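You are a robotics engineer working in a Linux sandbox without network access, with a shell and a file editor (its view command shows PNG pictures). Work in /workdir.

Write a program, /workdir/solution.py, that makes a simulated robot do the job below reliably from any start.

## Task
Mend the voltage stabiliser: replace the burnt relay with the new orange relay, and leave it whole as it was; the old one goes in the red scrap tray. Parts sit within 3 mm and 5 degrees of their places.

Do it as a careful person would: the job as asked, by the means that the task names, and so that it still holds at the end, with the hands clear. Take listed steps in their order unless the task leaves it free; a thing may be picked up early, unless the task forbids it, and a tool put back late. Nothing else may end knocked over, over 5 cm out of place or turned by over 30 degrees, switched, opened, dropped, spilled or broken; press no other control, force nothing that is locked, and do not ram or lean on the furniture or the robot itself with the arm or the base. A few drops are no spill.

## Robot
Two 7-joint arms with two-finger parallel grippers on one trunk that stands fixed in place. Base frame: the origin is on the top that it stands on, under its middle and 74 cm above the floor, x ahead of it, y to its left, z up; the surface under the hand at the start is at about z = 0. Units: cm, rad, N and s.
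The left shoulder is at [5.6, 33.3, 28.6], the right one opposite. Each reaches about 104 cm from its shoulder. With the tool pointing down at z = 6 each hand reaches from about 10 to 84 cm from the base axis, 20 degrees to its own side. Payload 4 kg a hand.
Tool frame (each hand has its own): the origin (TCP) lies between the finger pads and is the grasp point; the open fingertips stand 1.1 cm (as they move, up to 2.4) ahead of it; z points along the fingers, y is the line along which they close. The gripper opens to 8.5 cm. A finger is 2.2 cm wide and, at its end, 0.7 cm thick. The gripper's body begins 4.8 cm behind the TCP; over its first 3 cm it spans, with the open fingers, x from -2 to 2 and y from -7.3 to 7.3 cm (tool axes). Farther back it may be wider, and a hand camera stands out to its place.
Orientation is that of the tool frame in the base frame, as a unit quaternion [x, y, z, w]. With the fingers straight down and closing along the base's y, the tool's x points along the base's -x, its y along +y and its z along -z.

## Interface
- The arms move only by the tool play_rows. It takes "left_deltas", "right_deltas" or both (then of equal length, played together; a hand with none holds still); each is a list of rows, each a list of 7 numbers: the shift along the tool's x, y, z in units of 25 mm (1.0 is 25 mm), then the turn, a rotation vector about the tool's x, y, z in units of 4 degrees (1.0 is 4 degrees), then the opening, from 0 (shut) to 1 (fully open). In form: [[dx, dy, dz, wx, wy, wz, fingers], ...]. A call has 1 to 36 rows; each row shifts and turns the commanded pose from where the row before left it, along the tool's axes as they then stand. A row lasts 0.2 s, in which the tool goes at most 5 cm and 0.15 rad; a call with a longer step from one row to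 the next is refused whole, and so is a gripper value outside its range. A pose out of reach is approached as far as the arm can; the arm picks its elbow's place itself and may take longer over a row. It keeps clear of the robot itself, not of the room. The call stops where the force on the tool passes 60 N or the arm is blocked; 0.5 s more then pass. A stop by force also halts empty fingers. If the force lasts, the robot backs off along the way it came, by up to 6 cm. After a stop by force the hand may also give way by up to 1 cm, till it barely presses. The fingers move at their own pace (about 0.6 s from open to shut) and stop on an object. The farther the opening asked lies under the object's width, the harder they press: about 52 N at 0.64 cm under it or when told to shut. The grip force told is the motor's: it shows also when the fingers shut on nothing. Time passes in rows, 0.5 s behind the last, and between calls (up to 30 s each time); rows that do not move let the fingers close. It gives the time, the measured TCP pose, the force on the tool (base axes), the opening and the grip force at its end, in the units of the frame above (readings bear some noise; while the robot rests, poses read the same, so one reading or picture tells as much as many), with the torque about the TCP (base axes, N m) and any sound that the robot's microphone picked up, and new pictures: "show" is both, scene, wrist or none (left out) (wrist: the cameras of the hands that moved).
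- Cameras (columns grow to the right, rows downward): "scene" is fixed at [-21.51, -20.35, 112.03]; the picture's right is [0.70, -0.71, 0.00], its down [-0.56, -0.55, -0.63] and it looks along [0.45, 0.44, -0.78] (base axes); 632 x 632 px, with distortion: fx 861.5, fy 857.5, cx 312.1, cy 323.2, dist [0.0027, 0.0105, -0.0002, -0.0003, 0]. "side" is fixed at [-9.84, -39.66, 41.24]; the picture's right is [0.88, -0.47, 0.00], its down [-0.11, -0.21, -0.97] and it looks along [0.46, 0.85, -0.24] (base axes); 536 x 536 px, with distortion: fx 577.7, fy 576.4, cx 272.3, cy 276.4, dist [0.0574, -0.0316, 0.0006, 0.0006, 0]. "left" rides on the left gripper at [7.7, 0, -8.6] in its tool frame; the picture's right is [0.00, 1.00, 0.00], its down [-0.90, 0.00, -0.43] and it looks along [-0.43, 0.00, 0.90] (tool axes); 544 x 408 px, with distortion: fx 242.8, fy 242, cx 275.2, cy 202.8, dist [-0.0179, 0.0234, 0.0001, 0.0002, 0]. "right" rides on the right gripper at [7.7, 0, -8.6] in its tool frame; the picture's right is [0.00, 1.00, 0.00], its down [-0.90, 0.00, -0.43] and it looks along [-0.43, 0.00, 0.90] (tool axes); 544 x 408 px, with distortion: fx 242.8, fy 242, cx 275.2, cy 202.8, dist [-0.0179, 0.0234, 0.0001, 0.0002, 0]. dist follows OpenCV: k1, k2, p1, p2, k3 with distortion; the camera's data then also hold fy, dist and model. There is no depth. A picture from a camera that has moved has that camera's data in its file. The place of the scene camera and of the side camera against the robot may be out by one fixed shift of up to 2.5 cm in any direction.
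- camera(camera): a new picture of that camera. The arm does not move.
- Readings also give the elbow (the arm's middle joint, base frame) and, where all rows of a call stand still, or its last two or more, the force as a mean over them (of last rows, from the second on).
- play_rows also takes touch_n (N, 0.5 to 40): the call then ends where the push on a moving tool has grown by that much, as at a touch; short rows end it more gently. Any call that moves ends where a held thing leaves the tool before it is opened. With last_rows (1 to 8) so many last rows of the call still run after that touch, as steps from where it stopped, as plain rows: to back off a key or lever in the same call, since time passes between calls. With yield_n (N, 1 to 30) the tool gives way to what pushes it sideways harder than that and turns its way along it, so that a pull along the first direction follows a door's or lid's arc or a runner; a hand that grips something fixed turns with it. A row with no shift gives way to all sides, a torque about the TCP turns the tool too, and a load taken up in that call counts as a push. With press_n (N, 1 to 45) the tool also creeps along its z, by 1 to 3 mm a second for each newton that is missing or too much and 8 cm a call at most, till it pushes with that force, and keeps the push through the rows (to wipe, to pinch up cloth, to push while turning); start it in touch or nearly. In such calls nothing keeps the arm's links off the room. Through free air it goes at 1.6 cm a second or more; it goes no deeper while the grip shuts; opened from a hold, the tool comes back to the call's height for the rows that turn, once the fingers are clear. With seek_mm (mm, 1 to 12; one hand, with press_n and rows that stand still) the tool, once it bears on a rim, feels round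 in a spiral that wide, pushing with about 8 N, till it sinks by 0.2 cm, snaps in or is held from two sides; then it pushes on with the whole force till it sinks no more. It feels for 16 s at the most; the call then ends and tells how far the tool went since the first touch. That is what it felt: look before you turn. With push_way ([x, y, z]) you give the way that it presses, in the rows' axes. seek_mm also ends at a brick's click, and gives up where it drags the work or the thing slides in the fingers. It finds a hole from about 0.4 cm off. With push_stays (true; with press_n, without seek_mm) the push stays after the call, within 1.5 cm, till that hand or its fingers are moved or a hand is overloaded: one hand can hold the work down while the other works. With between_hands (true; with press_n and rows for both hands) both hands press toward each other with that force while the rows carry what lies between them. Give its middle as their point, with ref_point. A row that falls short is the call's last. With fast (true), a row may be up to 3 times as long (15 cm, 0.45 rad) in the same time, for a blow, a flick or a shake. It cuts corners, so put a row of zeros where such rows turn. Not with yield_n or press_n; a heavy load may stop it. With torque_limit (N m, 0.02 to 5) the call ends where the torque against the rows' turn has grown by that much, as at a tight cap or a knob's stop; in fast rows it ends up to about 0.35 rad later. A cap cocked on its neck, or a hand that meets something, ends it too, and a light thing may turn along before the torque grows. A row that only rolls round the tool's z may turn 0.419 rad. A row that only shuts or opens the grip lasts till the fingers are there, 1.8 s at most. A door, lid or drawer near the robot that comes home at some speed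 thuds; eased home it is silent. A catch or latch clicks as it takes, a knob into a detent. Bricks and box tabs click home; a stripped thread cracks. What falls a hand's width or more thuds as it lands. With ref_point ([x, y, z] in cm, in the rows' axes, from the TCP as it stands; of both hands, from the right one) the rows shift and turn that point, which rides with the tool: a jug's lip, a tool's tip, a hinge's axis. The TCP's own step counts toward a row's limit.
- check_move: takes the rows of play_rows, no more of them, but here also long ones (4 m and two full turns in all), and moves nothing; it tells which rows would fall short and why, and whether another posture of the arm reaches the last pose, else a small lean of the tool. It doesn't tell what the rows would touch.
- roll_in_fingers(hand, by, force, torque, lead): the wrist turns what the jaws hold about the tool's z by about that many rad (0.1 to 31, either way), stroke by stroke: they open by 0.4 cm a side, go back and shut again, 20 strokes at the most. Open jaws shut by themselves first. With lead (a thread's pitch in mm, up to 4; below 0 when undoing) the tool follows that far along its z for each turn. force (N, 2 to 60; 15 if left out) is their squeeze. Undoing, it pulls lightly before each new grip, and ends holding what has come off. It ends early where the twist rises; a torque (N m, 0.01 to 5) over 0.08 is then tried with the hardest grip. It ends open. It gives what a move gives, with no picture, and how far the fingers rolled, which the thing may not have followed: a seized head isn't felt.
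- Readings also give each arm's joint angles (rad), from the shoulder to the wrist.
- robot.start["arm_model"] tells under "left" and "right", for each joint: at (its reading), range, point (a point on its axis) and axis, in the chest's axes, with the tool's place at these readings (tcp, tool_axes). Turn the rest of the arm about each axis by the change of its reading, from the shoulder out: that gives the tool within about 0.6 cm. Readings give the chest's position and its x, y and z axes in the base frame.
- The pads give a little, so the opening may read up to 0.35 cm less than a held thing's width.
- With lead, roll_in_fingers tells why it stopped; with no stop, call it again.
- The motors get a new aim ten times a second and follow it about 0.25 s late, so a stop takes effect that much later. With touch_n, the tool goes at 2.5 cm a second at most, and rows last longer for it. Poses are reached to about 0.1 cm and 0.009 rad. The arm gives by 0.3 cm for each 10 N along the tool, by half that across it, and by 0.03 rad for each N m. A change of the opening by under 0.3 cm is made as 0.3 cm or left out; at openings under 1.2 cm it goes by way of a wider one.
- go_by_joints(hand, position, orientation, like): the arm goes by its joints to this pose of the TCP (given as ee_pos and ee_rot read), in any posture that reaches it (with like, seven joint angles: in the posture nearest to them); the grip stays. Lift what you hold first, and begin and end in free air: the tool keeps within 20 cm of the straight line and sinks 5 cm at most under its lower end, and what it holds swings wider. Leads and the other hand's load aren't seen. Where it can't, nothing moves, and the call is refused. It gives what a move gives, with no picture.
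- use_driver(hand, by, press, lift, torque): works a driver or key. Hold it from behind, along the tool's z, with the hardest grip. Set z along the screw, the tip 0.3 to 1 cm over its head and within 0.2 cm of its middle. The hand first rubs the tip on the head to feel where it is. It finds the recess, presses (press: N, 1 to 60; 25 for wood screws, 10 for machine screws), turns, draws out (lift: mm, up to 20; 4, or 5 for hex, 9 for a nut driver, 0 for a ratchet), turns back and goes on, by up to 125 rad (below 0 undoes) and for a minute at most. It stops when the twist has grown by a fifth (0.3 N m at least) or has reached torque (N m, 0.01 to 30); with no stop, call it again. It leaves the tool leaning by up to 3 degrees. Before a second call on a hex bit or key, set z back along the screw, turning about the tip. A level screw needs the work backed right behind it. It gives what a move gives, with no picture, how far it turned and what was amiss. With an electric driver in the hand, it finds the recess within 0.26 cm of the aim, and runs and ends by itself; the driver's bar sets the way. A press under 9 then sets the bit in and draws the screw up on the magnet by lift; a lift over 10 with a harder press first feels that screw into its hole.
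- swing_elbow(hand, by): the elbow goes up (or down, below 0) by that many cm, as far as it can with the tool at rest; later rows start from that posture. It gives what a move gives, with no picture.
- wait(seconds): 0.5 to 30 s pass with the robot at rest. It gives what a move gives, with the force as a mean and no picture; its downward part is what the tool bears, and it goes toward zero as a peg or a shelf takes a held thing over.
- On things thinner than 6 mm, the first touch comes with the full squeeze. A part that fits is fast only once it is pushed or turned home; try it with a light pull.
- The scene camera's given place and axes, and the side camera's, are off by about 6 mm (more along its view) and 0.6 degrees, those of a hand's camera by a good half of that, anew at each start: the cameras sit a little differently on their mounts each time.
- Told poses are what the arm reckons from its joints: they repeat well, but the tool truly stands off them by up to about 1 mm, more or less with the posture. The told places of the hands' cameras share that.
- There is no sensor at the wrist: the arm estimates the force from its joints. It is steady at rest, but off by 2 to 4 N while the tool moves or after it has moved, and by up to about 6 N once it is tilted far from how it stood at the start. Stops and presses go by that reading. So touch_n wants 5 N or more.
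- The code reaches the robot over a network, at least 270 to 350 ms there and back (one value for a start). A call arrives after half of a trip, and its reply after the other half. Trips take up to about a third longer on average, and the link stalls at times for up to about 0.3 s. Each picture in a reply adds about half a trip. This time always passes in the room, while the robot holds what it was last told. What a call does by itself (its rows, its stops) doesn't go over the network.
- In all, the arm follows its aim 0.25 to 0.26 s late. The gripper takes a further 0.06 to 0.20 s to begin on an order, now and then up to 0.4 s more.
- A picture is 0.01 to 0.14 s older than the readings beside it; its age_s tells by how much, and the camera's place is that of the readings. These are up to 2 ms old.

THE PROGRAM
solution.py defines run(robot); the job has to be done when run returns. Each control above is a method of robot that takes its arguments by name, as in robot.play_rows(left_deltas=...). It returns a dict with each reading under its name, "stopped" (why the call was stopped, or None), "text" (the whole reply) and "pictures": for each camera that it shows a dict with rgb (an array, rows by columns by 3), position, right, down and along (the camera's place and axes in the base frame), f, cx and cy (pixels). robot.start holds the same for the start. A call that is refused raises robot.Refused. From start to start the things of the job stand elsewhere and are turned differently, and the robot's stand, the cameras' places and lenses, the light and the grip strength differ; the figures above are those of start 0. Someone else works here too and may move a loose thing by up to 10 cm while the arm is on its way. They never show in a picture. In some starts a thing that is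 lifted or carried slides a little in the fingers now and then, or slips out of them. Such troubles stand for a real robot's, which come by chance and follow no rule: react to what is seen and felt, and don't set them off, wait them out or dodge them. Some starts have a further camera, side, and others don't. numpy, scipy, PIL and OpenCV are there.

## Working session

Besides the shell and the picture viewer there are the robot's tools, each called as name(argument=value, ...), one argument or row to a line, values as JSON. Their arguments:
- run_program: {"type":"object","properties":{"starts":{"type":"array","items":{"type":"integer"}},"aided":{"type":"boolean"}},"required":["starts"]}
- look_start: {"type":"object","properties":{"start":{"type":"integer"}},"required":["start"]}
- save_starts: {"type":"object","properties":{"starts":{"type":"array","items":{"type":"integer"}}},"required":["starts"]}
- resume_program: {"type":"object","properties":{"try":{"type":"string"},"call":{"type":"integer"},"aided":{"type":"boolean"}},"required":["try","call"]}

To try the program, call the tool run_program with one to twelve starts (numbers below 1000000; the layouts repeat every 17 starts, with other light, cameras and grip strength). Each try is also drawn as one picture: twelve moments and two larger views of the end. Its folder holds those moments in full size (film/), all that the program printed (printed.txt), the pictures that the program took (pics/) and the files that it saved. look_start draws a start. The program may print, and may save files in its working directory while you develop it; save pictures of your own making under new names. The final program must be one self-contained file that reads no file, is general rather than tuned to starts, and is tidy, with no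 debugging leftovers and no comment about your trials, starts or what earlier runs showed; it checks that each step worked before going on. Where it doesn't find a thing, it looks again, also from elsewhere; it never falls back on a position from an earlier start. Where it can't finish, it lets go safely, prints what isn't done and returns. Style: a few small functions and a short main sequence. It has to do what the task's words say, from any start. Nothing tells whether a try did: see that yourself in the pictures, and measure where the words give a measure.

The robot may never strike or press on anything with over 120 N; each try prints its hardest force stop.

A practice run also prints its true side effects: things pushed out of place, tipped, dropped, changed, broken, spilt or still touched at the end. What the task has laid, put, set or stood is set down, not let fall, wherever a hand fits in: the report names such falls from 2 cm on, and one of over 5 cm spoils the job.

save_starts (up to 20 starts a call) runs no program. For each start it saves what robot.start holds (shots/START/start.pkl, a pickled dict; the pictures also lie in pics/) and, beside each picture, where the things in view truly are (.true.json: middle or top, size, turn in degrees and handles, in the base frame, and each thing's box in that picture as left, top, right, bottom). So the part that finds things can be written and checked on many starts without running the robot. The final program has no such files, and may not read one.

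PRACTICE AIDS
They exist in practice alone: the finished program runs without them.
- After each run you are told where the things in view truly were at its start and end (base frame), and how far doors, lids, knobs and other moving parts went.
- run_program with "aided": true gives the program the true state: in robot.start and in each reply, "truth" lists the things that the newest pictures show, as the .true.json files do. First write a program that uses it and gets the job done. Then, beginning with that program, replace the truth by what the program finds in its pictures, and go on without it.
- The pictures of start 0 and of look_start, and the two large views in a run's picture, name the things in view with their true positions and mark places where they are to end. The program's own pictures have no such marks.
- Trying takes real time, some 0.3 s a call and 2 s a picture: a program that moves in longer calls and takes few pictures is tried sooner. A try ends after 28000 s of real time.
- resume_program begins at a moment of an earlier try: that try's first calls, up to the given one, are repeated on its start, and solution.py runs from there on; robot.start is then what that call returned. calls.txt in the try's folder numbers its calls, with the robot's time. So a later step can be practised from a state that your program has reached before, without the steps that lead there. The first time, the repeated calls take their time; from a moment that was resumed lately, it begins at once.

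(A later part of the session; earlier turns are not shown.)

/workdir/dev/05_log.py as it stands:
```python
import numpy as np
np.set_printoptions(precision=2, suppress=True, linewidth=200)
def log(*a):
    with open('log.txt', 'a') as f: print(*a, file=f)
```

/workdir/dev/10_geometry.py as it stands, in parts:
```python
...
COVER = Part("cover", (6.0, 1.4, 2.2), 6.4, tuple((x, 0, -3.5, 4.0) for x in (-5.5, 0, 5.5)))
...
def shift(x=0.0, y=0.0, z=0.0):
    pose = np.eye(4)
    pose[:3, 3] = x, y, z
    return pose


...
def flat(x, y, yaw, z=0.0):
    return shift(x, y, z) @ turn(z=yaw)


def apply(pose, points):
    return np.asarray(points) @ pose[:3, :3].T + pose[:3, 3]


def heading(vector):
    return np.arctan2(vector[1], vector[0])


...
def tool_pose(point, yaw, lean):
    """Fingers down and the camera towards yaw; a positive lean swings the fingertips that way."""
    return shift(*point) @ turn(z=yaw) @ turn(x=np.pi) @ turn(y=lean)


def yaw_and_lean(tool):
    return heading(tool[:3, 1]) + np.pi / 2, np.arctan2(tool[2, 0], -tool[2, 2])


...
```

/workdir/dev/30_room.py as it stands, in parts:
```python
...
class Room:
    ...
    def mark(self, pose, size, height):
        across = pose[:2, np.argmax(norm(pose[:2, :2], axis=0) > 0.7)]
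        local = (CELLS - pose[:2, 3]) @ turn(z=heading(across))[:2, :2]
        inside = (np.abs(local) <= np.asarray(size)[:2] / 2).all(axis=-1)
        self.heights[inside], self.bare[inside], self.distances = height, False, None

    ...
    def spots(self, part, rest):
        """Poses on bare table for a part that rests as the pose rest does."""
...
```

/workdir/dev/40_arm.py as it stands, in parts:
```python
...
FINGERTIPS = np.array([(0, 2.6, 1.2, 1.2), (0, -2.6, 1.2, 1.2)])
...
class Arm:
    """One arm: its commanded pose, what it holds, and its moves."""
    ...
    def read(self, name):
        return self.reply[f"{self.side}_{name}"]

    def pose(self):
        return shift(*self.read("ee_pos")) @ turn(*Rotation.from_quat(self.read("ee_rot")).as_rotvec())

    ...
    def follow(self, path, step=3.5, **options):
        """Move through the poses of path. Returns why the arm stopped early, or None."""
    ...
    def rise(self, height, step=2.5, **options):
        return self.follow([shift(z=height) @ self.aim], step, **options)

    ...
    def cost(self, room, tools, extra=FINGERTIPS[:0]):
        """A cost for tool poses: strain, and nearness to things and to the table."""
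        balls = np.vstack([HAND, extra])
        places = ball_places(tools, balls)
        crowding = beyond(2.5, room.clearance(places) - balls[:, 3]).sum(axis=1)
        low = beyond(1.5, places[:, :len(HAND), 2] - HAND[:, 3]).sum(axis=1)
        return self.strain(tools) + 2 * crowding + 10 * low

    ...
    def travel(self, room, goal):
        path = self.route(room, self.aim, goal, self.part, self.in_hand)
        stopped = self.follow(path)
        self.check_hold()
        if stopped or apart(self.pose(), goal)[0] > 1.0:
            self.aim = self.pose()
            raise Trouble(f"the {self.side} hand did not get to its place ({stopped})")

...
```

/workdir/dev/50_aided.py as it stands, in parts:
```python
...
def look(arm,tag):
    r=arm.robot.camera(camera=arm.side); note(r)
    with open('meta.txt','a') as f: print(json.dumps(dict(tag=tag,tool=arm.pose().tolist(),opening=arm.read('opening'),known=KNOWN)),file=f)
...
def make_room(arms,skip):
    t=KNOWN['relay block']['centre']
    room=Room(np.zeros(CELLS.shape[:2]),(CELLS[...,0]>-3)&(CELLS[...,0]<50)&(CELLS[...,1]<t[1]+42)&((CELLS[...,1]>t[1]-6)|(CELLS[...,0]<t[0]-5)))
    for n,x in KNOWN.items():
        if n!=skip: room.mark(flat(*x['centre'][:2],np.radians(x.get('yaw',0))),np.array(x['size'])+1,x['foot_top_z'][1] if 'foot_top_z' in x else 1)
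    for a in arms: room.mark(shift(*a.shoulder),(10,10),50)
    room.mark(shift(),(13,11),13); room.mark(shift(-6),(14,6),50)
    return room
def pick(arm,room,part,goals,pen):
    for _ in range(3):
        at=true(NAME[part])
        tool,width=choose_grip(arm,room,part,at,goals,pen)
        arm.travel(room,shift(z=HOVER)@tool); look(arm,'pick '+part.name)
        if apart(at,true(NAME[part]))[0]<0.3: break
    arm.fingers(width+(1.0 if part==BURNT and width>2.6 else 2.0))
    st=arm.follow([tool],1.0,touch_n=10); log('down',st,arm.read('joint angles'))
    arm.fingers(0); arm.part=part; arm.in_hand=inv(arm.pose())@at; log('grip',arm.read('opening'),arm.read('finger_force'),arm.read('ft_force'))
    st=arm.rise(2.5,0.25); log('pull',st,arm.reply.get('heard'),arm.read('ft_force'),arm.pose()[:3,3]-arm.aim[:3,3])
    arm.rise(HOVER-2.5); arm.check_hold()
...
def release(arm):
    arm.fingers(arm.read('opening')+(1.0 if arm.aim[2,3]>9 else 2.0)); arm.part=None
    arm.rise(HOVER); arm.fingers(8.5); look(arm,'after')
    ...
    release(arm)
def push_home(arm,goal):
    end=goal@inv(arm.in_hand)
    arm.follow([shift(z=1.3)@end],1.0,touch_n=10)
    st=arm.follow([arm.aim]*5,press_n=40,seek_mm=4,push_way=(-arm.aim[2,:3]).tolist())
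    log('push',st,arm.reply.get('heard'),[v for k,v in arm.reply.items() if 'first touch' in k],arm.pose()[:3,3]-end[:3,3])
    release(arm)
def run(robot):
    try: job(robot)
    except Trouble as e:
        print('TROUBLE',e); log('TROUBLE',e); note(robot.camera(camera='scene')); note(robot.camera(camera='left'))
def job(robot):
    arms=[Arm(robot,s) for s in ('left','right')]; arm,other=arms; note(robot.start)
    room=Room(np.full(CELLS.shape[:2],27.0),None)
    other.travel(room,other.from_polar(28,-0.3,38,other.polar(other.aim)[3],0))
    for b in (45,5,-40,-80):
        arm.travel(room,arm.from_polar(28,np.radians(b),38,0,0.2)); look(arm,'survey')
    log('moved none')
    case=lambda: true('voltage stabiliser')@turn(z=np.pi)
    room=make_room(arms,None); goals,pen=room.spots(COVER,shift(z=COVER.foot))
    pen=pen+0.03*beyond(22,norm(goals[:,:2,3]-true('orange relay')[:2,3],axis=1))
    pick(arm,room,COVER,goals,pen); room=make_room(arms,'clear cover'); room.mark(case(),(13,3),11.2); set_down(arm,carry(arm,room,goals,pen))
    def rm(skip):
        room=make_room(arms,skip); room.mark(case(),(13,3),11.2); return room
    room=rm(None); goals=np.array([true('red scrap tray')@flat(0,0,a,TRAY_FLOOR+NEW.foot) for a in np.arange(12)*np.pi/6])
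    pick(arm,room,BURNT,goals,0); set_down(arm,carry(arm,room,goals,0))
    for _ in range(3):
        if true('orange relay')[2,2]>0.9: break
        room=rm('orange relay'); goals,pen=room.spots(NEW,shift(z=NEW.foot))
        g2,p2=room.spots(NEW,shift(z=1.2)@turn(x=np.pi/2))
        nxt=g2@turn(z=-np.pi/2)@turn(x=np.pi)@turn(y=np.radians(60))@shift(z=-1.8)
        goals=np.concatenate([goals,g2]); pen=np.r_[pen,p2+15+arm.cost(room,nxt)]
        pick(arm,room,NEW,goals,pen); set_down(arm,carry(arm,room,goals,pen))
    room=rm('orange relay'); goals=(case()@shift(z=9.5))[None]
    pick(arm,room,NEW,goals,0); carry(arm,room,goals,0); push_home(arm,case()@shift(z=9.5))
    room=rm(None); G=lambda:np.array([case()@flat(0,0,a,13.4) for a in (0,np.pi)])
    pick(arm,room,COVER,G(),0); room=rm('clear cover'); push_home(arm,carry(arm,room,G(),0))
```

View /workdir/runs/012_start0/film.png

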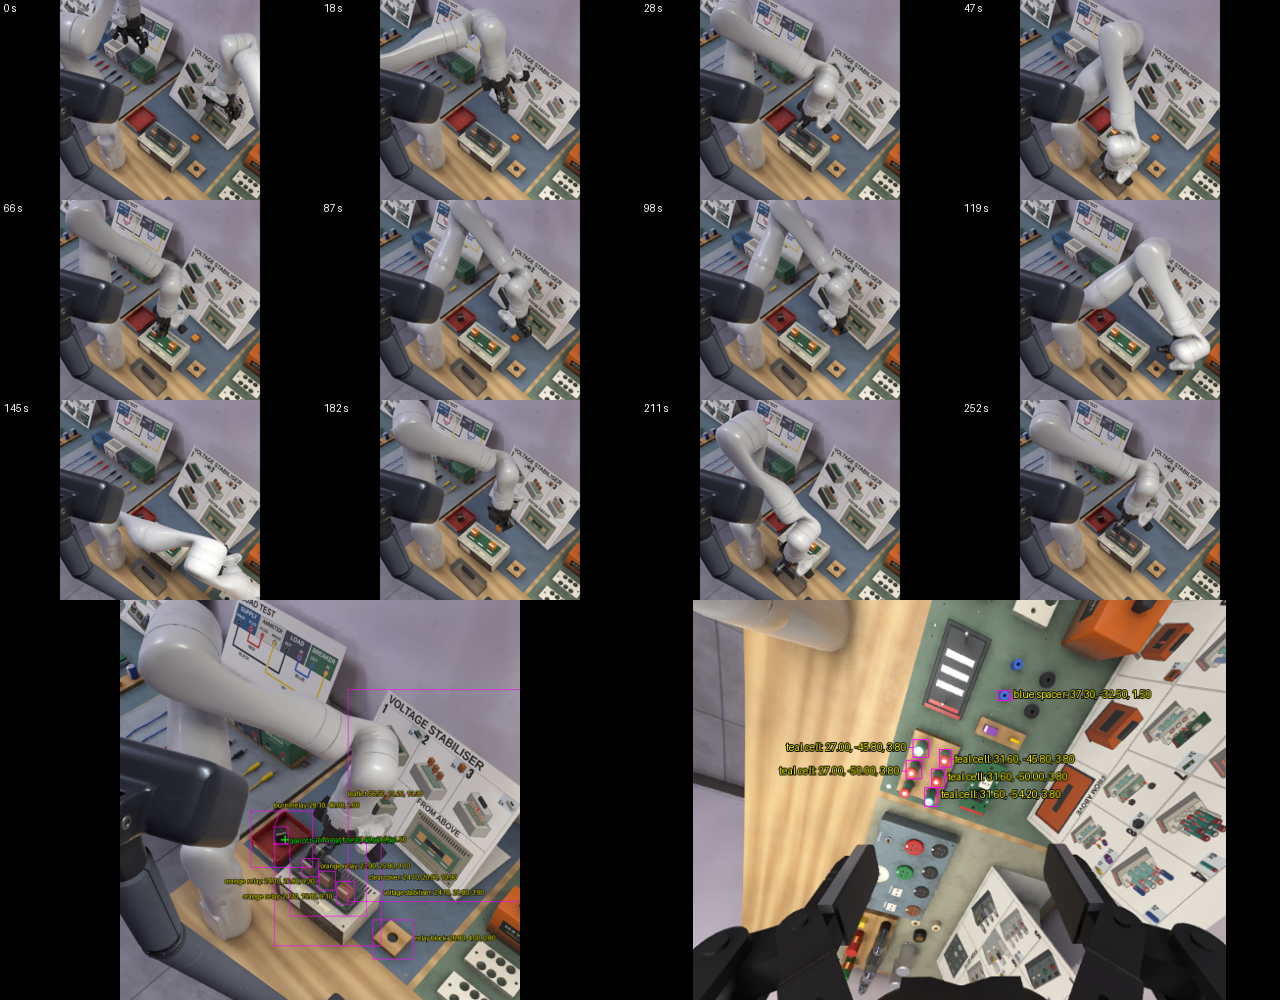

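```bash
cd /workdir && grep -n "press_n" runs/012_start0/calls.txt | cut -c1-400; sed -n 88,114p runs/012_start0/calls.txt | cut -c1-200
```

```text
88 174.3 s check_move
89 182.4 s play_rows
90 186.3 s play_rows
91 186.6 s camera
92 189.5 s play_rows
93 197.4 s play_rows
94 199.2 s play_rows
95 200.6 s play_rows
96 202.2 s play_rows
97 202.6 s camera
98 203.2 s check_move
99 210.9 s play_rows
100 211.2 s camera
101 212.9 s play_rows
102 216.1 s play_rows
103 217.5 s play_rows
104 220.3 s play_rows
105 221.5 s play_rows
106 222.0 s check_move
107 225.3 s play_rows
108 225.6 s camera
109 228.4 s play_rows
110 246.8 s play_rows
111 248.9 s play_rows
112 250.3 s play_rows
113 251.8 s play_rows
114 252.1 s camera
```

```bash
cd /workdir && cat > dev/x_push.py <<'E'
def run(robot):
    import pickle
    if 'arm_model' not in robot.start: robot.start['arm_model']=pickle.load(open('/workdir/shots/0/start.pkl','rb'))['arm_model']
    arm=Arm(robot,'left'); arm.opening=0
    def rep(t,st):
        print(t,st and st[:70],arm.reply.get('heard'),arm.pose()[:3,3],arm.read('ft_force'),arm.read('moment'),arm.read('opening'),[v for k,v in arm.reply.items() if 'first touch' in k],arm.reply['time'])
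        print('    ',[(x['centre'],x.get('yaw'),x.get('tilt')) for x in robot.camera(camera='left')['truth'] if x['name'] in('orange relay','voltage stabiliser')])
    rep('0',None)
    rep('seek',arm.follow([arm.aim]*5,press_n=40,seek_mm=4,push_way=(-arm.aim[2,:3]).tolist()))
    print(arm.reply['text'][:1500])
    rep('press40',arm.follow([arm.aim]*5,press_n=40,push_way=(-arm.aim[2,:3]).tolist()))
    rep('press45',arm.follow([arm.aim]*8,press_n=45,push_way=(-arm.aim[2,:3]).tolist()))
    rep('down',arm.rise(-0.3,0.1))
E
cat dev/05_log.py dev/10_geometry.py dev/30_room.py dev/40_arm.py dev/x_push.py > solution.py
```

```text
(no output)
```

resume_program(
  try="012_start0",
  call=92,
  aided=true,
)

```text
start 0: the program ran to its end; ended at 207 s after 9 calls; force stops 0; side effects: stab relay is still touched; picture: runs/013_start0/film.png
truly, at the start (base frame, cm): voltage stabiliser middle [24.1, 20.8, 3.9], turned -88.0 degrees; orange relay middle [23.9, 25.8, 9.1], turned 92.0 degrees; orange relay middle [24.3, 15.8, 9.1], turned 92.0 degrees; orange relay middle [39.0, 14.0, 1.2], turned -97.0 degrees; clear cover middle [24.1, 20.8, 10.8], turned -88.0 degrees; burnt relay middle [24.1, 20.8, 9.1], turned 92.0 degrees; red scrap tray top [28.3, 40.0, 0.4], turned 90.0 degrees; relay block middle [26.8, 4.0, 0.8], turned -90.0 degrees; leaflet middle [56.5, 19.2, 13.3], turned -98.0 degrees; orange pack cover middle [46.3, -15.5, 6.6], turned -90.0 degrees; cell holder middle [36.3, -15.5, 0.9], turned -90.0 degrees; cell holder middle [26.8, -15.5, 0.9], turned -90.0 degrees; red scrap tray middle [28.3, 40.0, 1.5], turned -90.0 degrees; blue spacer middle [37.3, -27.5, 1.5], turned 90.0 degrees; black thumb nut middle [43.3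, -27.5, 0.8], turned 90.0 degrees; yellow banana plug middle [40.7, 58.2, 0.6], turned 90.0 degrees
truly, at the end (base frame, cm): voltage stabiliser middle [24.1, 20.8, 3.9], turned -88.0 degrees; orange relay middle [23.9, 25.8, 9.1], turned 92.0 degrees; orange relay middle [24.3, 15.8, 9.1], turned 92.0 degrees; orange relay middle [24.1, 20.8, 9.1], turned 92.0 degrees; clear cover middle [9.9, 15.9, 3.8], turned -90.0 degrees; burnt relay middle [28.1, 40.0, 2.6], turned 150.0 degrees; red scrap tray top [28.3, 40.0, 0.4], turned 90.0 degrees; relay block middle [26.8, 4.0, 0.8], turned -90.0 degrees; red scrap tray middle [28.3, 40.0, 1.5], turned -90.0 degrees; leaflet middle [56.5, 19.2, 13.3], turned -98.0 degrees; teal cell middle [31.6, -45.8, 3.8], turned -60.0 degrees; teal cell middle [27.0, -45.8, 3.8], turned 160.0 degrees; teal cell middle [31.6, -50.0, 3.8], turned 80.0 degrees; teal cell middle [27.0, -50.0, 3.8], turned 90.0 degrees; teal cell middle [31.6, -54.2, 3.8], turned 10.0 degrees; cell holder middle [26.8, -15.5, 0.9], turned -90.0 degrees
0 None None [24.07 20.91 12.49] [1.1, -0.9, 1.0] [0.15, -0.03, 0.05] 2.39 [] 189.5
     [([24.1, 20.8, 3.9], -88.0, 0), ([23.9, 25.8, 9.1], 92.0, 0), ([24.3, 15.8, 9.1], 92.0, 0), ([24.1, 20.9, 10.2], 92.0, 1)]
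seek stopped in row 5 (left hand): it sank and bears again, or is held from snap [24.04 20.74 11.4 ] [2.2, 2.0, 0.3] [-0.28, 0.16, 0.13] 2.39 [[-0.01, -0.16, -0.68]] 199.3
     [([24.1, 20.8, 3.9], -88.0, 0), ([23.9, 25.8, 9.1], 92.0, 0), ([24.3, 15.8, 9.1], 92.0, 0), ([24.1, 20.8, 9.1], 92.0, 3)]
time: 199.3
left_ee_pos: [24.04, 20.74, 11.4]
left_ee_rot: [0.689, 0.724, 0.018, -0.012]
left_ft_force: [2.2, 2.0, 0.3]
left_mean force: [0.61, 0.81, 11.42]
left_moment: [-0.28, 0.16, 0.13]
left_opening: 2.39
left_finger_force: 52.1
left_joint angles: [0.976, 0.18, 0.38, 2.478, -0.056, 0.517, -2.173]
left_elbow: [10.81, 26.89, 69.9]
right_ee_pos: [32.79, -41.22, 38.05]
right_ee_rot: [0.558, 0.83, 0.001, 0.001]
right_ft_force: [0.2, 0.4, -0.4]
right_mean force: [0.12, 0.33, -0.39]
right_moment: [-0.01, 0.04, 0.13]
right_opening: 8.53
right_finger_force: 0.1
right_joint angles: [0.225, -0.106, 0.468, 1.712, 0.047, 1.524, 2.192]
right_elbow: [2.1, -34.49, 70.5]
left joints allow a turn about the tool's z of: [6.283, -2.793]
the left tool went since the first touch: [-0.01, -0.16, -0.68]
chest position: [-0.01, -0.0, 28.6]
chest axes: [[1.0, 0.0, 0.0], [0.0, 1.0, 0.0], [0.0, 0.0, 1.0]]
heard: snap
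stopped in row 5 (left hand): it sank and bears again, or is held from two sides; the commanded pose is now the measured one
press40 None None [24.07 20.73 11.39] [-3.1, 4.9, 38.9] [-0.14, 0.37, 0.08] 2.39 [] 201.5
     [([24.1, 20.8, 3.9], -88.0, 0), ([23.9, 25.8, 9.1], 92.0, 0), ([24.3, 15.8, 9.1], 92.0, 0), ([24.1, 20.8, 9.1], 92.0, 3)]
press45 None None [24.08 20.73 11.38] [-3.7, 5.5, 44.8] [-0.14, 0.44, 0.11] 2.39 [] 204.4
     [([24.1, 20.8, 3.9], -88.0, 0), ([23.9, 25.8, 9.1], 92.0, 0), ([24.3, 15.8, 9.1], 92.0, 0), ([24.1, 20.8, 9.1], 92.0, 3)]
down None None [24.09 20.74 11.37] [-4.7, 6.1, 51.3] [-0.19, 0.46, 0.1] 2.39 [] 206.4
     [([24.1, 20.8, 3.9], -88.0, 0), ([23.9, 25.8, 9.1], 92.0, 0), ([24.3, 15.8, 9.1], 92.0, 0), ([24.1, 20.8, 9.1], 92.0, 2)]
```

```bash
cd /workdir && python - <<'E'
import re
s=open('dev/50_aided.py').read()
a=s.index('def push_home'); b=s.index('def run(')
s=s[:a]+'''def push_home(arm,goal):
    end=goal@inv(arm.in_hand); depth=0.63 if arm.part==COVER else 0.9
    def rep(t,st): log('push',t,st and st[30:60],arm.reply.get('heard'),[v for k,v in arm.reply.items() if 'first touch' in k],arm.pose()[:3,3]-end[:3,3],arm.read('ft_force')); return arm.reply.get('heard')=='snap'
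    arm.follow([shift(z=depth+0.6)@end],1.0,touch_n=10)
    ok=rep('touch',arm.follow([shift(z=-0.3)@end],0.15,touch_n=8))
    if not ok and arm.pose()[2,3]-end[2,3]>depth-0.3:
        ok=rep('seek',arm.follow([arm.aim]*5,press_n=40,seek_mm=4,push_way=(-arm.aim[2,:3]).tolist()))
    if not ok:
        ok=rep('press',arm.follow([arm.aim]*8,press_n=45,push_way=(-arm.aim[2,:3]).tolist()))
    if not ok: print('NO SNAP',arm.part.name)
    release(arm)
def view_poses(arm,room,target,dist,yaws):
    eye=np.array([7.7,0,-8.6])+dist*np.array([-0.30,0,0.954])
    tools=np.array([tool_pose(target,y,l)@shift(*-eye) for y in yaws for l in np.radians(np.arange(-30,41,10))])
    leans=np.array([yaw_and_lean(t)[1] for t in tools])
    return tools[np.argmin(arm.cost(room,tools,FINGERTIPS)+3*(leans-0.15)**2)]
'''+s[b:]
s=s.replace("arm.in_hand=inv(arm.pose())@at;","arm.in_hand=inv(tool)@at;")
s=s.replace("""    room=make_room(arms,None); goals,pen=room.spots(COVER""","""    room=make_room(arms,None)
    b=heading(case()[:2,3]-arm.shoulder[:2])
    for tw in (1.3,-1.3):
        arm.travel(room,view_poses(arm,room,apply(case(),[0,0,7]),25,b+tw+np.array([-0.3,0,0.3]))); look(arm,'study')
    room=make_room(arms,None); goals,pen=room.spots(COVER""")
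s=s.replace("""        if n!=skip: room.mark(""","""        if n.startswith('leaflet'):
            for k in range(8): room.mark(flat(*x['centre'][:2],np.radians(x.get('yaw',0)))@shift(0,x['size'][1]*k/8),np.array(x['size'])+1,26.5*(k+1)/8+2)
        elif n!=skip: room.mark(""")
open('dev/50_aided.py','w').write(s)
E
python - <<'E'
import json
K=json.loads(open('/workdir/runs/012_start0/meta.txt').readlines()[-1])['known']
for k,v in K.items():
    if k.startswith(('leaf','orange','clear','volt')): print(k,v)
E
cat dev/05_log.py dev/10_geometry.py dev/30_room.py dev/40_arm.py dev/50_aided.py > solution.py; python -c "import solution"
```

```text
voltage stabiliser {'name': 'voltage stabiliser', 'centre': [24.1, 20.8, 3.9], 'size': [20.0, 12.5, 7.8], 'yaw': -88.0, 'tilt': 0, 'foot_top_z': [0.0, 7.8]}
orange relay {'name': 'orange relay', 'centre': [24.1, 20.8, 9.3], 'size': [2.8, 2.4, 4.3], 'yaw': 92.0, 'tilt': 2, 'foot_top_z': [7.1, 11.5]}
clear cover {'name': 'clear cover', 'centre': [24.1, 20.9, 10.9], 'size': [16.2, 6.2, 7.5], 'yaw': -87.0, 'tilt': 0, 'foot_top_z': [7.1, 14.6]}
leaflet[14.  5.] {'name': 'leaflet', 'centre': [56.5, 19.2, 13.3], 'size': [42.0, 19.3, 26.5], 'yaw': -98.0, 'tilt': 0, 'foot_top_z': [0.0, 26.5]}
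orange pack cover[12. -4.] {'name': 'orange pack cover', 'centre': [46.3, -15.5, 6.6], 'size': [13.0, 7.0, 13.1], 'yaw': -90.0, 'tilt': 0, 'foot_top_z': [0.0, 13.1]}
leaflet[16. -8.] {'name': 'leaflet', 'centre': [63.2, -32.5, 13.3], 'size': [42.0, 19.3, 26.5], 'yaw': -90.0, 'tilt': 0, 'foot_top_z': [0.0, 26.5]}
```

run_program(
  starts=[17,18,19,20,21,23,24,25],
  aided=true,
)

```text
start 17: the program ran to its end; ended at 221 s after 105 calls; force stops 0; side effects: none; picture: runs/014_start17/film.png
truly, at the start (base frame, cm): voltage stabiliser middle [24.1, 20.8, 3.9], turned -88.0 degrees; orange relay middle [23.9, 25.8, 9.1], turned 92.0 degrees; orange relay middle [24.3, 15.8, 9.1], turned 92.0 degrees; orange relay middle [39.0, 14.0, 1.2], turned -97.0 degrees; clear cover middle [24.1, 20.8, 10.8], turned -88.0 degrees; burnt relay middle [24.1, 20.8, 9.1], turned 92.0 degrees; red scrap tray top [28.3, 40.0, 0.4], turned 90.0 degrees; orange pack cover middle [46.3, -15.5, 6.6], turned -90.0 degrees; leaflet middle [56.5, 19.2, 13.3], turned -98.0 degrees; red scrap tray middle [28.3, 40.0, 1.5], turned -90.0 degrees; cell holder middle [36.3, -15.5, 0.9], turned -90.0 degrees; relay block middle [26.8, 4.0, 0.8], turned -90.0 degrees; yellow banana plug middle [40.7, 58.2, 0.6], turned 90.0 degrees; yellow banana lead middle [28.5, 60.8, 0.3]; cell holder middle [26.8, -15.5, 0.9], turned -90.0 degrees
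truly, at the end (base frame, cm): voltage stabiliser middle [24.1, 20.8, 3.9], turned -88.0 degrees; orange relay middle [23.9, 25.8, 9.1], turned 92.0 degrees; orange relay middle [24.3, 15.8, 9.1], turned 92.0 degrees; orange relay middle [24.1, 20.9, 9.1], turned 92.0 degrees; clear cover middle [10.1, 16.0, 3.8], turned -90.0 degrees; burnt relay middle [28.2, 40.0, 2.6], turned 150.0 degrees; red scrap tray top [28.3, 40.0, 0.4], turned 90.0 degrees; relay block middle [26.8, 4.0, 0.8], turned -90.0 degrees; red scrap tray middle [28.3, 40.0, 1.5], turned -90.0 degrees; teal cell middle [31.6, -45.8, 3.8], turned -60.0 degrees; teal cell middle [27.0, -45.8, 3.8], turned 160.0 degrees; teal cell middle [31.6, -50.0, 3.8], turned 80.0 degrees; teal cell middle [27.0, -50.0, 3.8], turned 90.0 degrees; teal cell middle [31.6, -54.2, 3.8], turned 10.0 degrees; blue spacer middle [37.3, -32.5, 1.5], turned 90.0 degrees; cell holder middle [26.8, -15.5, 0.9], turned -90.0 degrees
TROUBLE the left hand did not get to its place (None)

start 18: the program ran to its end; ended at 244 s after 117 calls; force stops 0; side effects: none; picture: runs/014_start18/film.png
truly, at the start (base frame, cm): voltage stabiliser middle [36.0, 22.4, 3.9], turned -84.0 degrees; orange relay middle [35.5, 27.3, 9.1], turned 96.0 degrees; orange relay middle [36.6, 17.4, 9.1], turned 96.0 degrees; orange relay middle [22.7, 26.2, 1.2], turned 53.0 degrees; clear cover middle [36.0, 22.4, 10.8], turned -84.0 degrees; burnt relay middle [36.0, 22.4, 9.1], turned 96.0 degrees; red scrap tray top [28.3, 40.0, 0.4], turned 90.0 degrees; orange pack cover middle [46.3, -15.5, 6.6], turned -90.0 degrees; relay block middle [26.8, 4.0, 0.8], turned -90.0 degrees; leaflet middle [55.2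, 16.5, 13.3], turned -88.0 degrees; cell holder middle [36.3, -15.5, 0.9], turned -90.0 degrees; cell holder middle [26.8, -15.5, 0.9], turned -90.0 degrees; yellow banana plug middle [40.7, 58.2, 0.6], turned 90.0 degrees; red scrap tray middle [28.3, 40.0, 1.5], turned -90.0 degrees; yellow banana lead middle [28.5, 60.8, 0.3]; yellow banana plug middle [40.7, 63.4, 0.6], turned 90.0 degrees
truly, at the end (base frame, cm): voltage stabiliser middle [36.0, 22.4, 3.9], turned -84.0 degrees; orange relay middle [35.5, 27.3, 9.1], turned 96.0 degrees; orange relay middle [36.6, 17.4, 9.1], turned 96.0 degrees; orange relay middle [36.0, 22.4, 9.1], turned 96.0 degrees; clear cover middle [36.0, 22.4, 10.8], turned -84.0 degrees; burnt relay middle [28.4, 39.9, 2.6], turned 60.0 degrees; red scrap tray top [28.3, 40.0, 0.4], turned 90.0 degrees; leaflet middle [55.2, 16.5, 13.3], turned -88.0 degrees; red scrap tray middle [28.3, 40.0, 1.5], turned -90.0 degrees; relay block middle [26.8, 4.0, 0.8], turned -90.0 degrees; teal cell middle [31.6, -45.8, 3.8], turned -60.0 degrees; teal cell middle [27.0, -45.8, 3.8], turned 160.0 degrees; teal cell middle [31.6, -50.0, 3.8], turned 80.0 degrees; teal cell middle [27.0, -50.0, 3.8], turned 90.0 degrees; teal cell middle [31.6, -54.2, 3.8], turned 10.0 degrees; blue spacer middle [37.3, -32.5, 1.5], turned 90.0 degrees

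start 19: the program ran to its end; ended at 289 s after 134 calls; force stops 0; side effects: none; picture: runs/014_start19/film.png
truly, at the start (base frame, cm): voltage stabiliser middle [21.8, 20.2, 3.9], turned -96.0 degrees; orange relay middle [22.3, 25.2, 9.1], turned 84.0 degrees; orange relay middle [21.2, 15.3, 9.1], turned 84.0 degrees; orange relay middle [39.3, 32.8, 1.2], turned -31.0 degrees; clear cover middle [21.8, 20.2, 10.8], turned -96.0 degrees; burnt relay middle [21.8, 20.2, 9.1], turned 84.0 degrees; red scrap tray top [28.3, 40.0, 0.4], turned 90.0 degrees; orange pack cover middle [46.3, -15.5, 6.6], turned -90.0 degrees; relay block middle [26.8, 4.0, 0.8], turned -90.0 degrees; leaflet middle [58.4, 20.2, 13.3], turned -98.0 degrees; yellow banana plug middle [40.7, 58.2, 0.6], turned 90.0 degrees; cell holder middle [36.3, -15.5, 0.9], turned -90.0 degrees; yellow banana lead middle [28.4, 60.8, 0.3]; yellow banana plug middle [40.7, 63.4, 0.6], turned 90.0 degrees; red scrap tray middle [28.3, 40.0, 1.5], turned -90.0 degrees; cell holder middle [26.8, -15.5, 0.9], turned -90.0 degrees
truly, at the end (base frame, cm): voltage stabiliser middle [21.7, 20.3, 3.9], turned -96.0 degrees; orange relay middle [22.2, 25.3, 9.1], turned 84.0 degrees; orange relay middle [21.1, 15.4, 9.1], turned 84.0 degrees; orange relay middle [21.7, 20.4, 9.1], turned 84.0 degrees; clear cover middle [21.7, 20.3, 10.8], turned -96.0 degrees; burnt relay middle [28.1, 40.0, 2.6], turned 150.0 degrees; red scrap tray top [28.3, 40.0, 0.4], turned 90.0 degrees; relay block middle [26.8, 4.0, 0.8], turned -90.0 degrees; red scrap tray middle [28.3, 40.0, 1.5], turned -90.0 degrees; teal cell middle [31.6, -45.8, 3.8], turned -60.0 degrees; teal cell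 middle [27.0, -45.8, 3.8], turned 160.0 degrees; teal cell middle [31.6, -50.0, 3.8], turned 80.0 degrees; teal cell middle [27.0, -50.0, 3.8], turned 90.0 degrees; teal cell middle [31.6, -54.2, 3.8], turned 10.0 degrees; leaflet middle [58.4, 20.2, 13.3], turned -98.0 degrees; blue spacer middle [37.3, -32.5, 1.5], turned 90.0 degrees

start 20: the program ran to its end; ended at 211 s after 104 calls; force stops 0; side effects: none; picture: runs/014_start20/film.png
truly, at the start (base frame, cm): voltage stabiliser middle [19.4, 18.7, 3.9], turned -93.0 degrees; orange relay middle [19.7, 23.7, 9.1], turned 87.0 degrees; orange relay middle [19.2, 13.8, 9.1], turned 87.0 degrees; orange relay middle [26.3, -5.4, 1.2], turned 51.0 degrees; clear cover middle [19.4, 18.7, 10.8], turned -93.0 degrees; burnt relay middle [19.4, 18.7, 9.1], turned 87.0 degrees; red scrap tray top [23.3, 40.0, 0.4], turned 90.0 degrees; orange pack cover middle [41.3, -15.5, 6.6], turned -90.0 degrees; leaflet middle [51.3, 19.9, 13.3], turned -77.0 degrees; relay block middle [21.8, 4.0, 0.8], turned -90.0 degrees; cell holder middle [31.3, -15.5, 0.9], turned -90.0 degrees; cell holder middle [21.8, -15.5, 0.9], turned -90.0 degrees; yellow banana plug middle [35.7, 58.2, 0.6], turned 90.0 degrees; black thumb nut middle [38.3, -27.5, 0.8], turned 90.0 degrees; blue spacer middle [32.3, -27.5, 1.5], turned 90.0 degrees; red scrap tray middle [23.3, 40.0, 1.5], turned -90.0 degrees
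truly, at the end (base frame, cm): voltage stabiliser middle [19.4, 18.7, 3.9], turned -93.0 degrees; orange relay middle [19.7, 23.7, 9.1], turned 87.0 degrees; orange relay middle [19.2, 13.8, 9.1], turned 87.0 degrees; orange relay middle [19.4, 18.7, 9.2], turned 87.0 degrees; clear cover middle [34.1, 14.1, 3.8], turned -90.0 degrees; burnt relay middle [23.4, 40.0, 2.6], turned -180.0 degrees; red scrap tray top [23.3, 40.0, 0.4], turned 90.0 degrees; leaflet middle [51.3, 19.9, 13.3], turned -77.0 degrees; relay block middle [21.8, 4.0, 0.8], turned -90.0 degrees; orange pack cover middle [41.3, -15.5, 6.6], turned -90.0 degrees; red scrap tray middle [23.3, 40.0, 1.5], turned -90.0 degrees; cell holder middle [31.3, -15.5, 0.9], turned -90.0 degrees; cell holder middle [21.8, -15.5, 0.9], turned -90.0 degrees; teal cell middle [26.6, -45.8, 3.8], turned -60.0 degrees; teal cell middle [26.6, -50.0, 3.8], turned 80.0 degrees; teal cell middle [22.0, -45.8, 3.8], turned 160.0 degrees
TROUBLE the left hand did not get to its place (None)

start 21: the program ran to its end; ended at 114 s after 57 calls; force stops 0; side effects: none; picture: runs/014_start21/film.png
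truly, at the start (base frame, cm): voltage stabiliser middle [19.0, 20.6, 3.9], turned -94.0 degrees; orange relay middle [19.3, 25.6, 9.1], turned 86.0 degrees; orange relay middle [18.6, 15.7, 9.1], turned 86.0 degrees; orange relay middle [30.9, 13.6, 1.2], turned -143.0 degrees; clear cover middle [19.0, 20.6, 10.8], turned -94.0 degrees; burnt relay middle [19.0, 20.6, 9.1], turned 86.0 degrees; red scrap tray top [35.5, 25.5, 0.4], turned 59.0 degrees; orange pack cover middle [46.3, -15.5, 6.6], turned -90.0 degrees; relay block middle [26.8, 4.0, 0.8], turned -90.0 degrees; leaflet middle [59.4, 23.2, 13.3], turned -80.0 degrees; cell holder middle [36.3, -15.5, 0.9], turned -90.0 degrees; yellow banana plug middle [40.7, 58.2, 0.6], turned 90.0 degrees; red scrap tray middle [35.5, 25.5, 1.5], turned -121.0 degrees; cell holder middle [26.8, -15.5, 0.9], turned -90.0 degrees; yellow banana plug middle [40.7, 63.4, 0.6], turned 90.0 degrees; yellow banana lead middle [28.4, 60.8, 0.3]
truly, at the end (base frame, cm): voltage stabiliser middle [19.0, 20.6, 3.9], turned -94.0 degrees; orange relay middle [19.3, 25.6, 9.1], turned 86.0 degrees; orange relay middle [18.6, 15.7, 9.1], turned 86.0 degrees; orange relay middle [36.9, 7.9, 1.2], turned -143.0 degrees; clear cover middle [14.0, -5.9, 3.8], turned -90.0 degrees; burnt relay middle [35.5, 25.4, 2.6], turned 89.0 degrees; red scrap tray top [35.5, 25.5, 0.4], turned 59.0 degrees; relay block middle [26.8, 4.0, 0.8], turned -90.0 degrees; red scrap tray middle [35.5, 25.5, 1.5], turned -121.0 degrees; leaflet middle [59.4, 23.2, 13.3], turned -80.0 degrees; cell holder middle [26.8, -15.5, 0.9], turned -90.0 degrees; cell holder middle [36.3, -15.5, 0.9], turned -90.0 degrees; orange pack cover middle [46.3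, -15.5, 6.6], turned -90.0 degrees; teal cell middle [31.6, -45.8, 3.8], turned -60.0 degrees; teal cell middle [27.0, -45.8, 3.8], turned 160.0 degrees; teal cell middle [31.6, -50.0, 3.8], turned 80.0 degrees
TROUBLE the new relay is not in the fingers

start 23: the program ran to its end; ended at 201 s after 100 calls; force stops 0; side effects: none; picture: runs/014_start23/film.png
truly, at the start (base frame, cm): voltage stabiliser middle [20.0, 14.3, 3.9], turned -92.0 degrees; orange relay middle [20.1, 19.3, 9.1], turned 88.0 degrees; orange relay middle [19.8, 9.4, 9.1], turned 88.0 degrees; orange relay middle [33.2, 1.0, 1.2], turned -55.0 degrees; clear cover middle [20.0, 14.3, 10.8], turned -92.0 degrees; burnt relay middle [20.0, 14.3, 9.1], turned 88.0 degrees; red scrap tray top [23.3, 35.0, 0.4], turned 90.0 degrees; leaflet middle [49.4, 11.2, 13.3], turned -96.0 degrees; relay block middle [21.8, -1.0, 0.8], turned -90.0 degrees; orange pack cover middle [41.3, -20.5, 6.6], turned -90.0 degrees; yellow banana plug middle [35.7, 53.2, 0.6], turned 90.0 degrees; red scrap tray middle [23.3, 35.0, 1.5], turned -90.0 degrees; yellow banana lead middle [23.5, 55.8, 0.3]; yellow banana plug middle [35.7, 58.4, 0.6], turned 90.0 degrees
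truly, at the end (base frame, cm): voltage stabiliser middle [20.0, 14.3, 3.9], turned -92.0 degrees; orange relay middle [20.1, 19.3, 9.1], turned 88.0 degrees; orange relay middle [19.8, 9.4, 9.1], turned 88.0 degrees; orange relay middle [19.9, 14.3, 9.2], turned 88.0 degrees; clear cover middle [20.0, 14.3, 10.8], turned -92.0 degrees; burnt relay middle [23.4, 35.0, 2.6], turned 180.0 degrees; red scrap tray top [23.3, 35.0, 0.4], turned 90.0 degrees; relay block middle [21.8, -1.0, 0.8], turned -90.0 degrees; red scrap tray middle [23.3, 35.0, 1.5], turned -90.0 degrees; leaflet middle [49.4, 11.2, 13.3], turned -96.0 degrees; teal cell middle [26.6, -50.8, 3.8], turned -60.0 degrees; blue spacer middle [32.3, -37.5, 1.5], turned 90.0 degrees; teal cell middle [22.0, -50.8, 3.8], turned 160.0 degrees; teal cell middle [26.6, -55.0, 3.8], turned 80.0 degrees; fuse block middle [34.8, -43.7, 0.7], turned -90.0 degrees; black thumb nut middle [38.3, -38.0, 0.8], turned 90.0 degrees

start 24: the program ran to its end; ended at 215 s after 104 calls; force stops 0; side effects: none; picture: runs/014_start24/film.png
truly, at the start (base frame, cm): voltage stabiliser middle [14.7, 15.6, 3.9], turned -79.0 degrees; orange relay middle [13.7, 20.5, 9.1], turned 101.0 degrees; orange relay middle [15.6, 10.7, 9.1], turned 101.0 degrees; orange relay middle [35.4, 28.1, 1.2], turned -99.0 degrees; clear cover middle [14.7, 15.6, 10.8], turned -79.0 degrees; burnt relay middle [14.7, 15.6, 9.1], turned 101.0 degrees; red scrap tray top [23.3, 35.0, 0.4], turned 90.0 degrees; yellow banana plug middle [35.7, 53.2, 0.6], turned 90.0 degrees; leaflet middle [51.6, 19.0, 13.3], turned -86.0 degrees; orange pack cover middle [41.3, -20.5, 6.6], turned -90.0 degrees; yellow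 banana plug middle [35.7, 58.4, 0.6], turned 90.0 degrees; wiring chart middle [60.0, 73.8, 13.3], turned -90.0 degrees; black banana plug middle [35.7, 65.2, 0.6], turned 90.0 degrees; relay block middle [21.8, -1.0, 0.8], turned -90.0 degrees; black banana plug middle [35.7, 70.4, 0.6], turned 90.0 degrees; yellow banana lead middle [23.5, 55.8, 0.3]
truly, at the end (base frame, cm): voltage stabiliser middle [14.7, 15.6, 3.9], turned -79.0 degrees; orange relay middle [13.7, 20.5, 9.1], turned 101.0 degrees; orange relay middle [15.6, 10.7, 9.1], turned 101.0 degrees; orange relay middle [14.6, 15.5, 9.2], turned 101.0 degrees; clear cover middle [32.1, 1.1, 3.8], turned -68.0 degrees; burnt relay middle [23.3, 35.0, 2.6], turned -180.0 degrees; red scrap tray top [23.3, 35.0, 0.4], turned 90.0 degrees; relay block middle [21.8, -1.0, 0.8], turned -90.0 degrees; orange pack cover middle [41.3, -20.5, 6.6], turned -90.0 degrees; cell holder middle [31.3, -20.5, 0.9], turned -90.0 degrees; leaflet middle [51.6, 19.0, 13.3], turned -86.0 degrees; cell holder middle [21.8, -20.5, 0.9], turned -90.0 degrees; blue spacer middle [32.3, -32.5, 1.5], turned 90.0 degrees; black thumb nut middle [38.3, -32.5, 0.8], turned 90.0 degrees; teal cell middle [26.6, -50.8, 3.8], turned -60.0 degrees; blue spacer middle [32.3, -37.5, 1.5], turned 90.0 degrees
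TROUBLE the left hand did not get to its place (None)

start 25: the program ran to its end; ended at 138 s after 67 calls; force stops 0; side effects: none; picture: runs/014_start25/film.png
truly, at the start (base frame, cm): voltage stabiliser middle [22.1, 35.3, 3.9], turned -96.0 degrees; orange relay middle [22.6, 40.3, 9.1], turned 84.0 degrees; orange relay middle [21.6, 30.3, 9.1], turned 84.0 degrees; orange relay middle [29.9, 21.2, 1.2], turned -10.0 degrees; clear cover middle [22.1, 35.3, 10.8], turned -96.0 degrees; burnt relay middle [22.1, 35.3, 9.1], turned 84.0 degrees; red scrap tray top [23.3, 55.0, 0.4], turned 90.0 degrees; orange pack cover middle [41.3, -0.5, 6.6], turned -90.0 degrees; cell holder middle [31.3, -0.5, 0.9], turned -90.0 degrees; leaflet middle [50.5, 36.0, 13.3], turned -81.0 degrees; yellow banana plug middle [35.7, 73.2, 0.6], turned 90.0 degrees; cell holder middle [21.8, -0.5, 0.9], turned -90.0 degrees; red scrap tray middle [23.3, 55.0, 1.5], turned -90.0 degrees; yellow banana plug middle [35.7, 78.4, 0.6], turned 90.0 degrees; blue spacer middle [32.3, -12.5, 1.5], turned 90.0 degrees; black thumb nut middle [38.3, -12.5, 0.8], turned 90.0 degrees
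truly, at the end (base frame, cm): voltage stabiliser middle [22.1, 35.3, 3.9], turned -96.0 degrees; orange relay middle [22.6, 40.3, 9.1], turned 84.0 degrees; orange relay middle [21.6, 30.3, 9.1], turned 84.0 degrees; orange relay middle [3.7, 9.8, 2.2], turned -60.0 degrees; clear cover middle [6.1, 50.0, 3.8], turned -120.0 degrees; burnt relay middle [23.3, 54.7, 2.6], turned 90.0 degrees; red scrap tray top [23.3, 55.0, 0.4], turned 90.0 degrees; relay block middle [21.8, 19.0, 0.8], turned -90.0 degrees; cell holder middle [21.8, -0.5, 0.9], turned -90.0 degrees; cell holder middle [31.3, -0.5, 0.9], turned -90.0 degrees; battery pack base middle [23.3, -17.5, 4.4], turned -90.0 degrees; teal cell middle [26.6, -39.2, 3.8], turned 10.0 degrees; teal cell middle [26.6, -35.0, 3.8], turned 80.0 degrees; teal cell middle [26.6, -30.8, 3.8], turned -60.0 degrees; teal cell middle [22.0, -35.0, 3.8], turned 90.0 degrees; blue spacer middle [32.3, -12.5, 1.5], turned 90.0 degrees
TROUBLE the left hand finds no way to move the new relay
```

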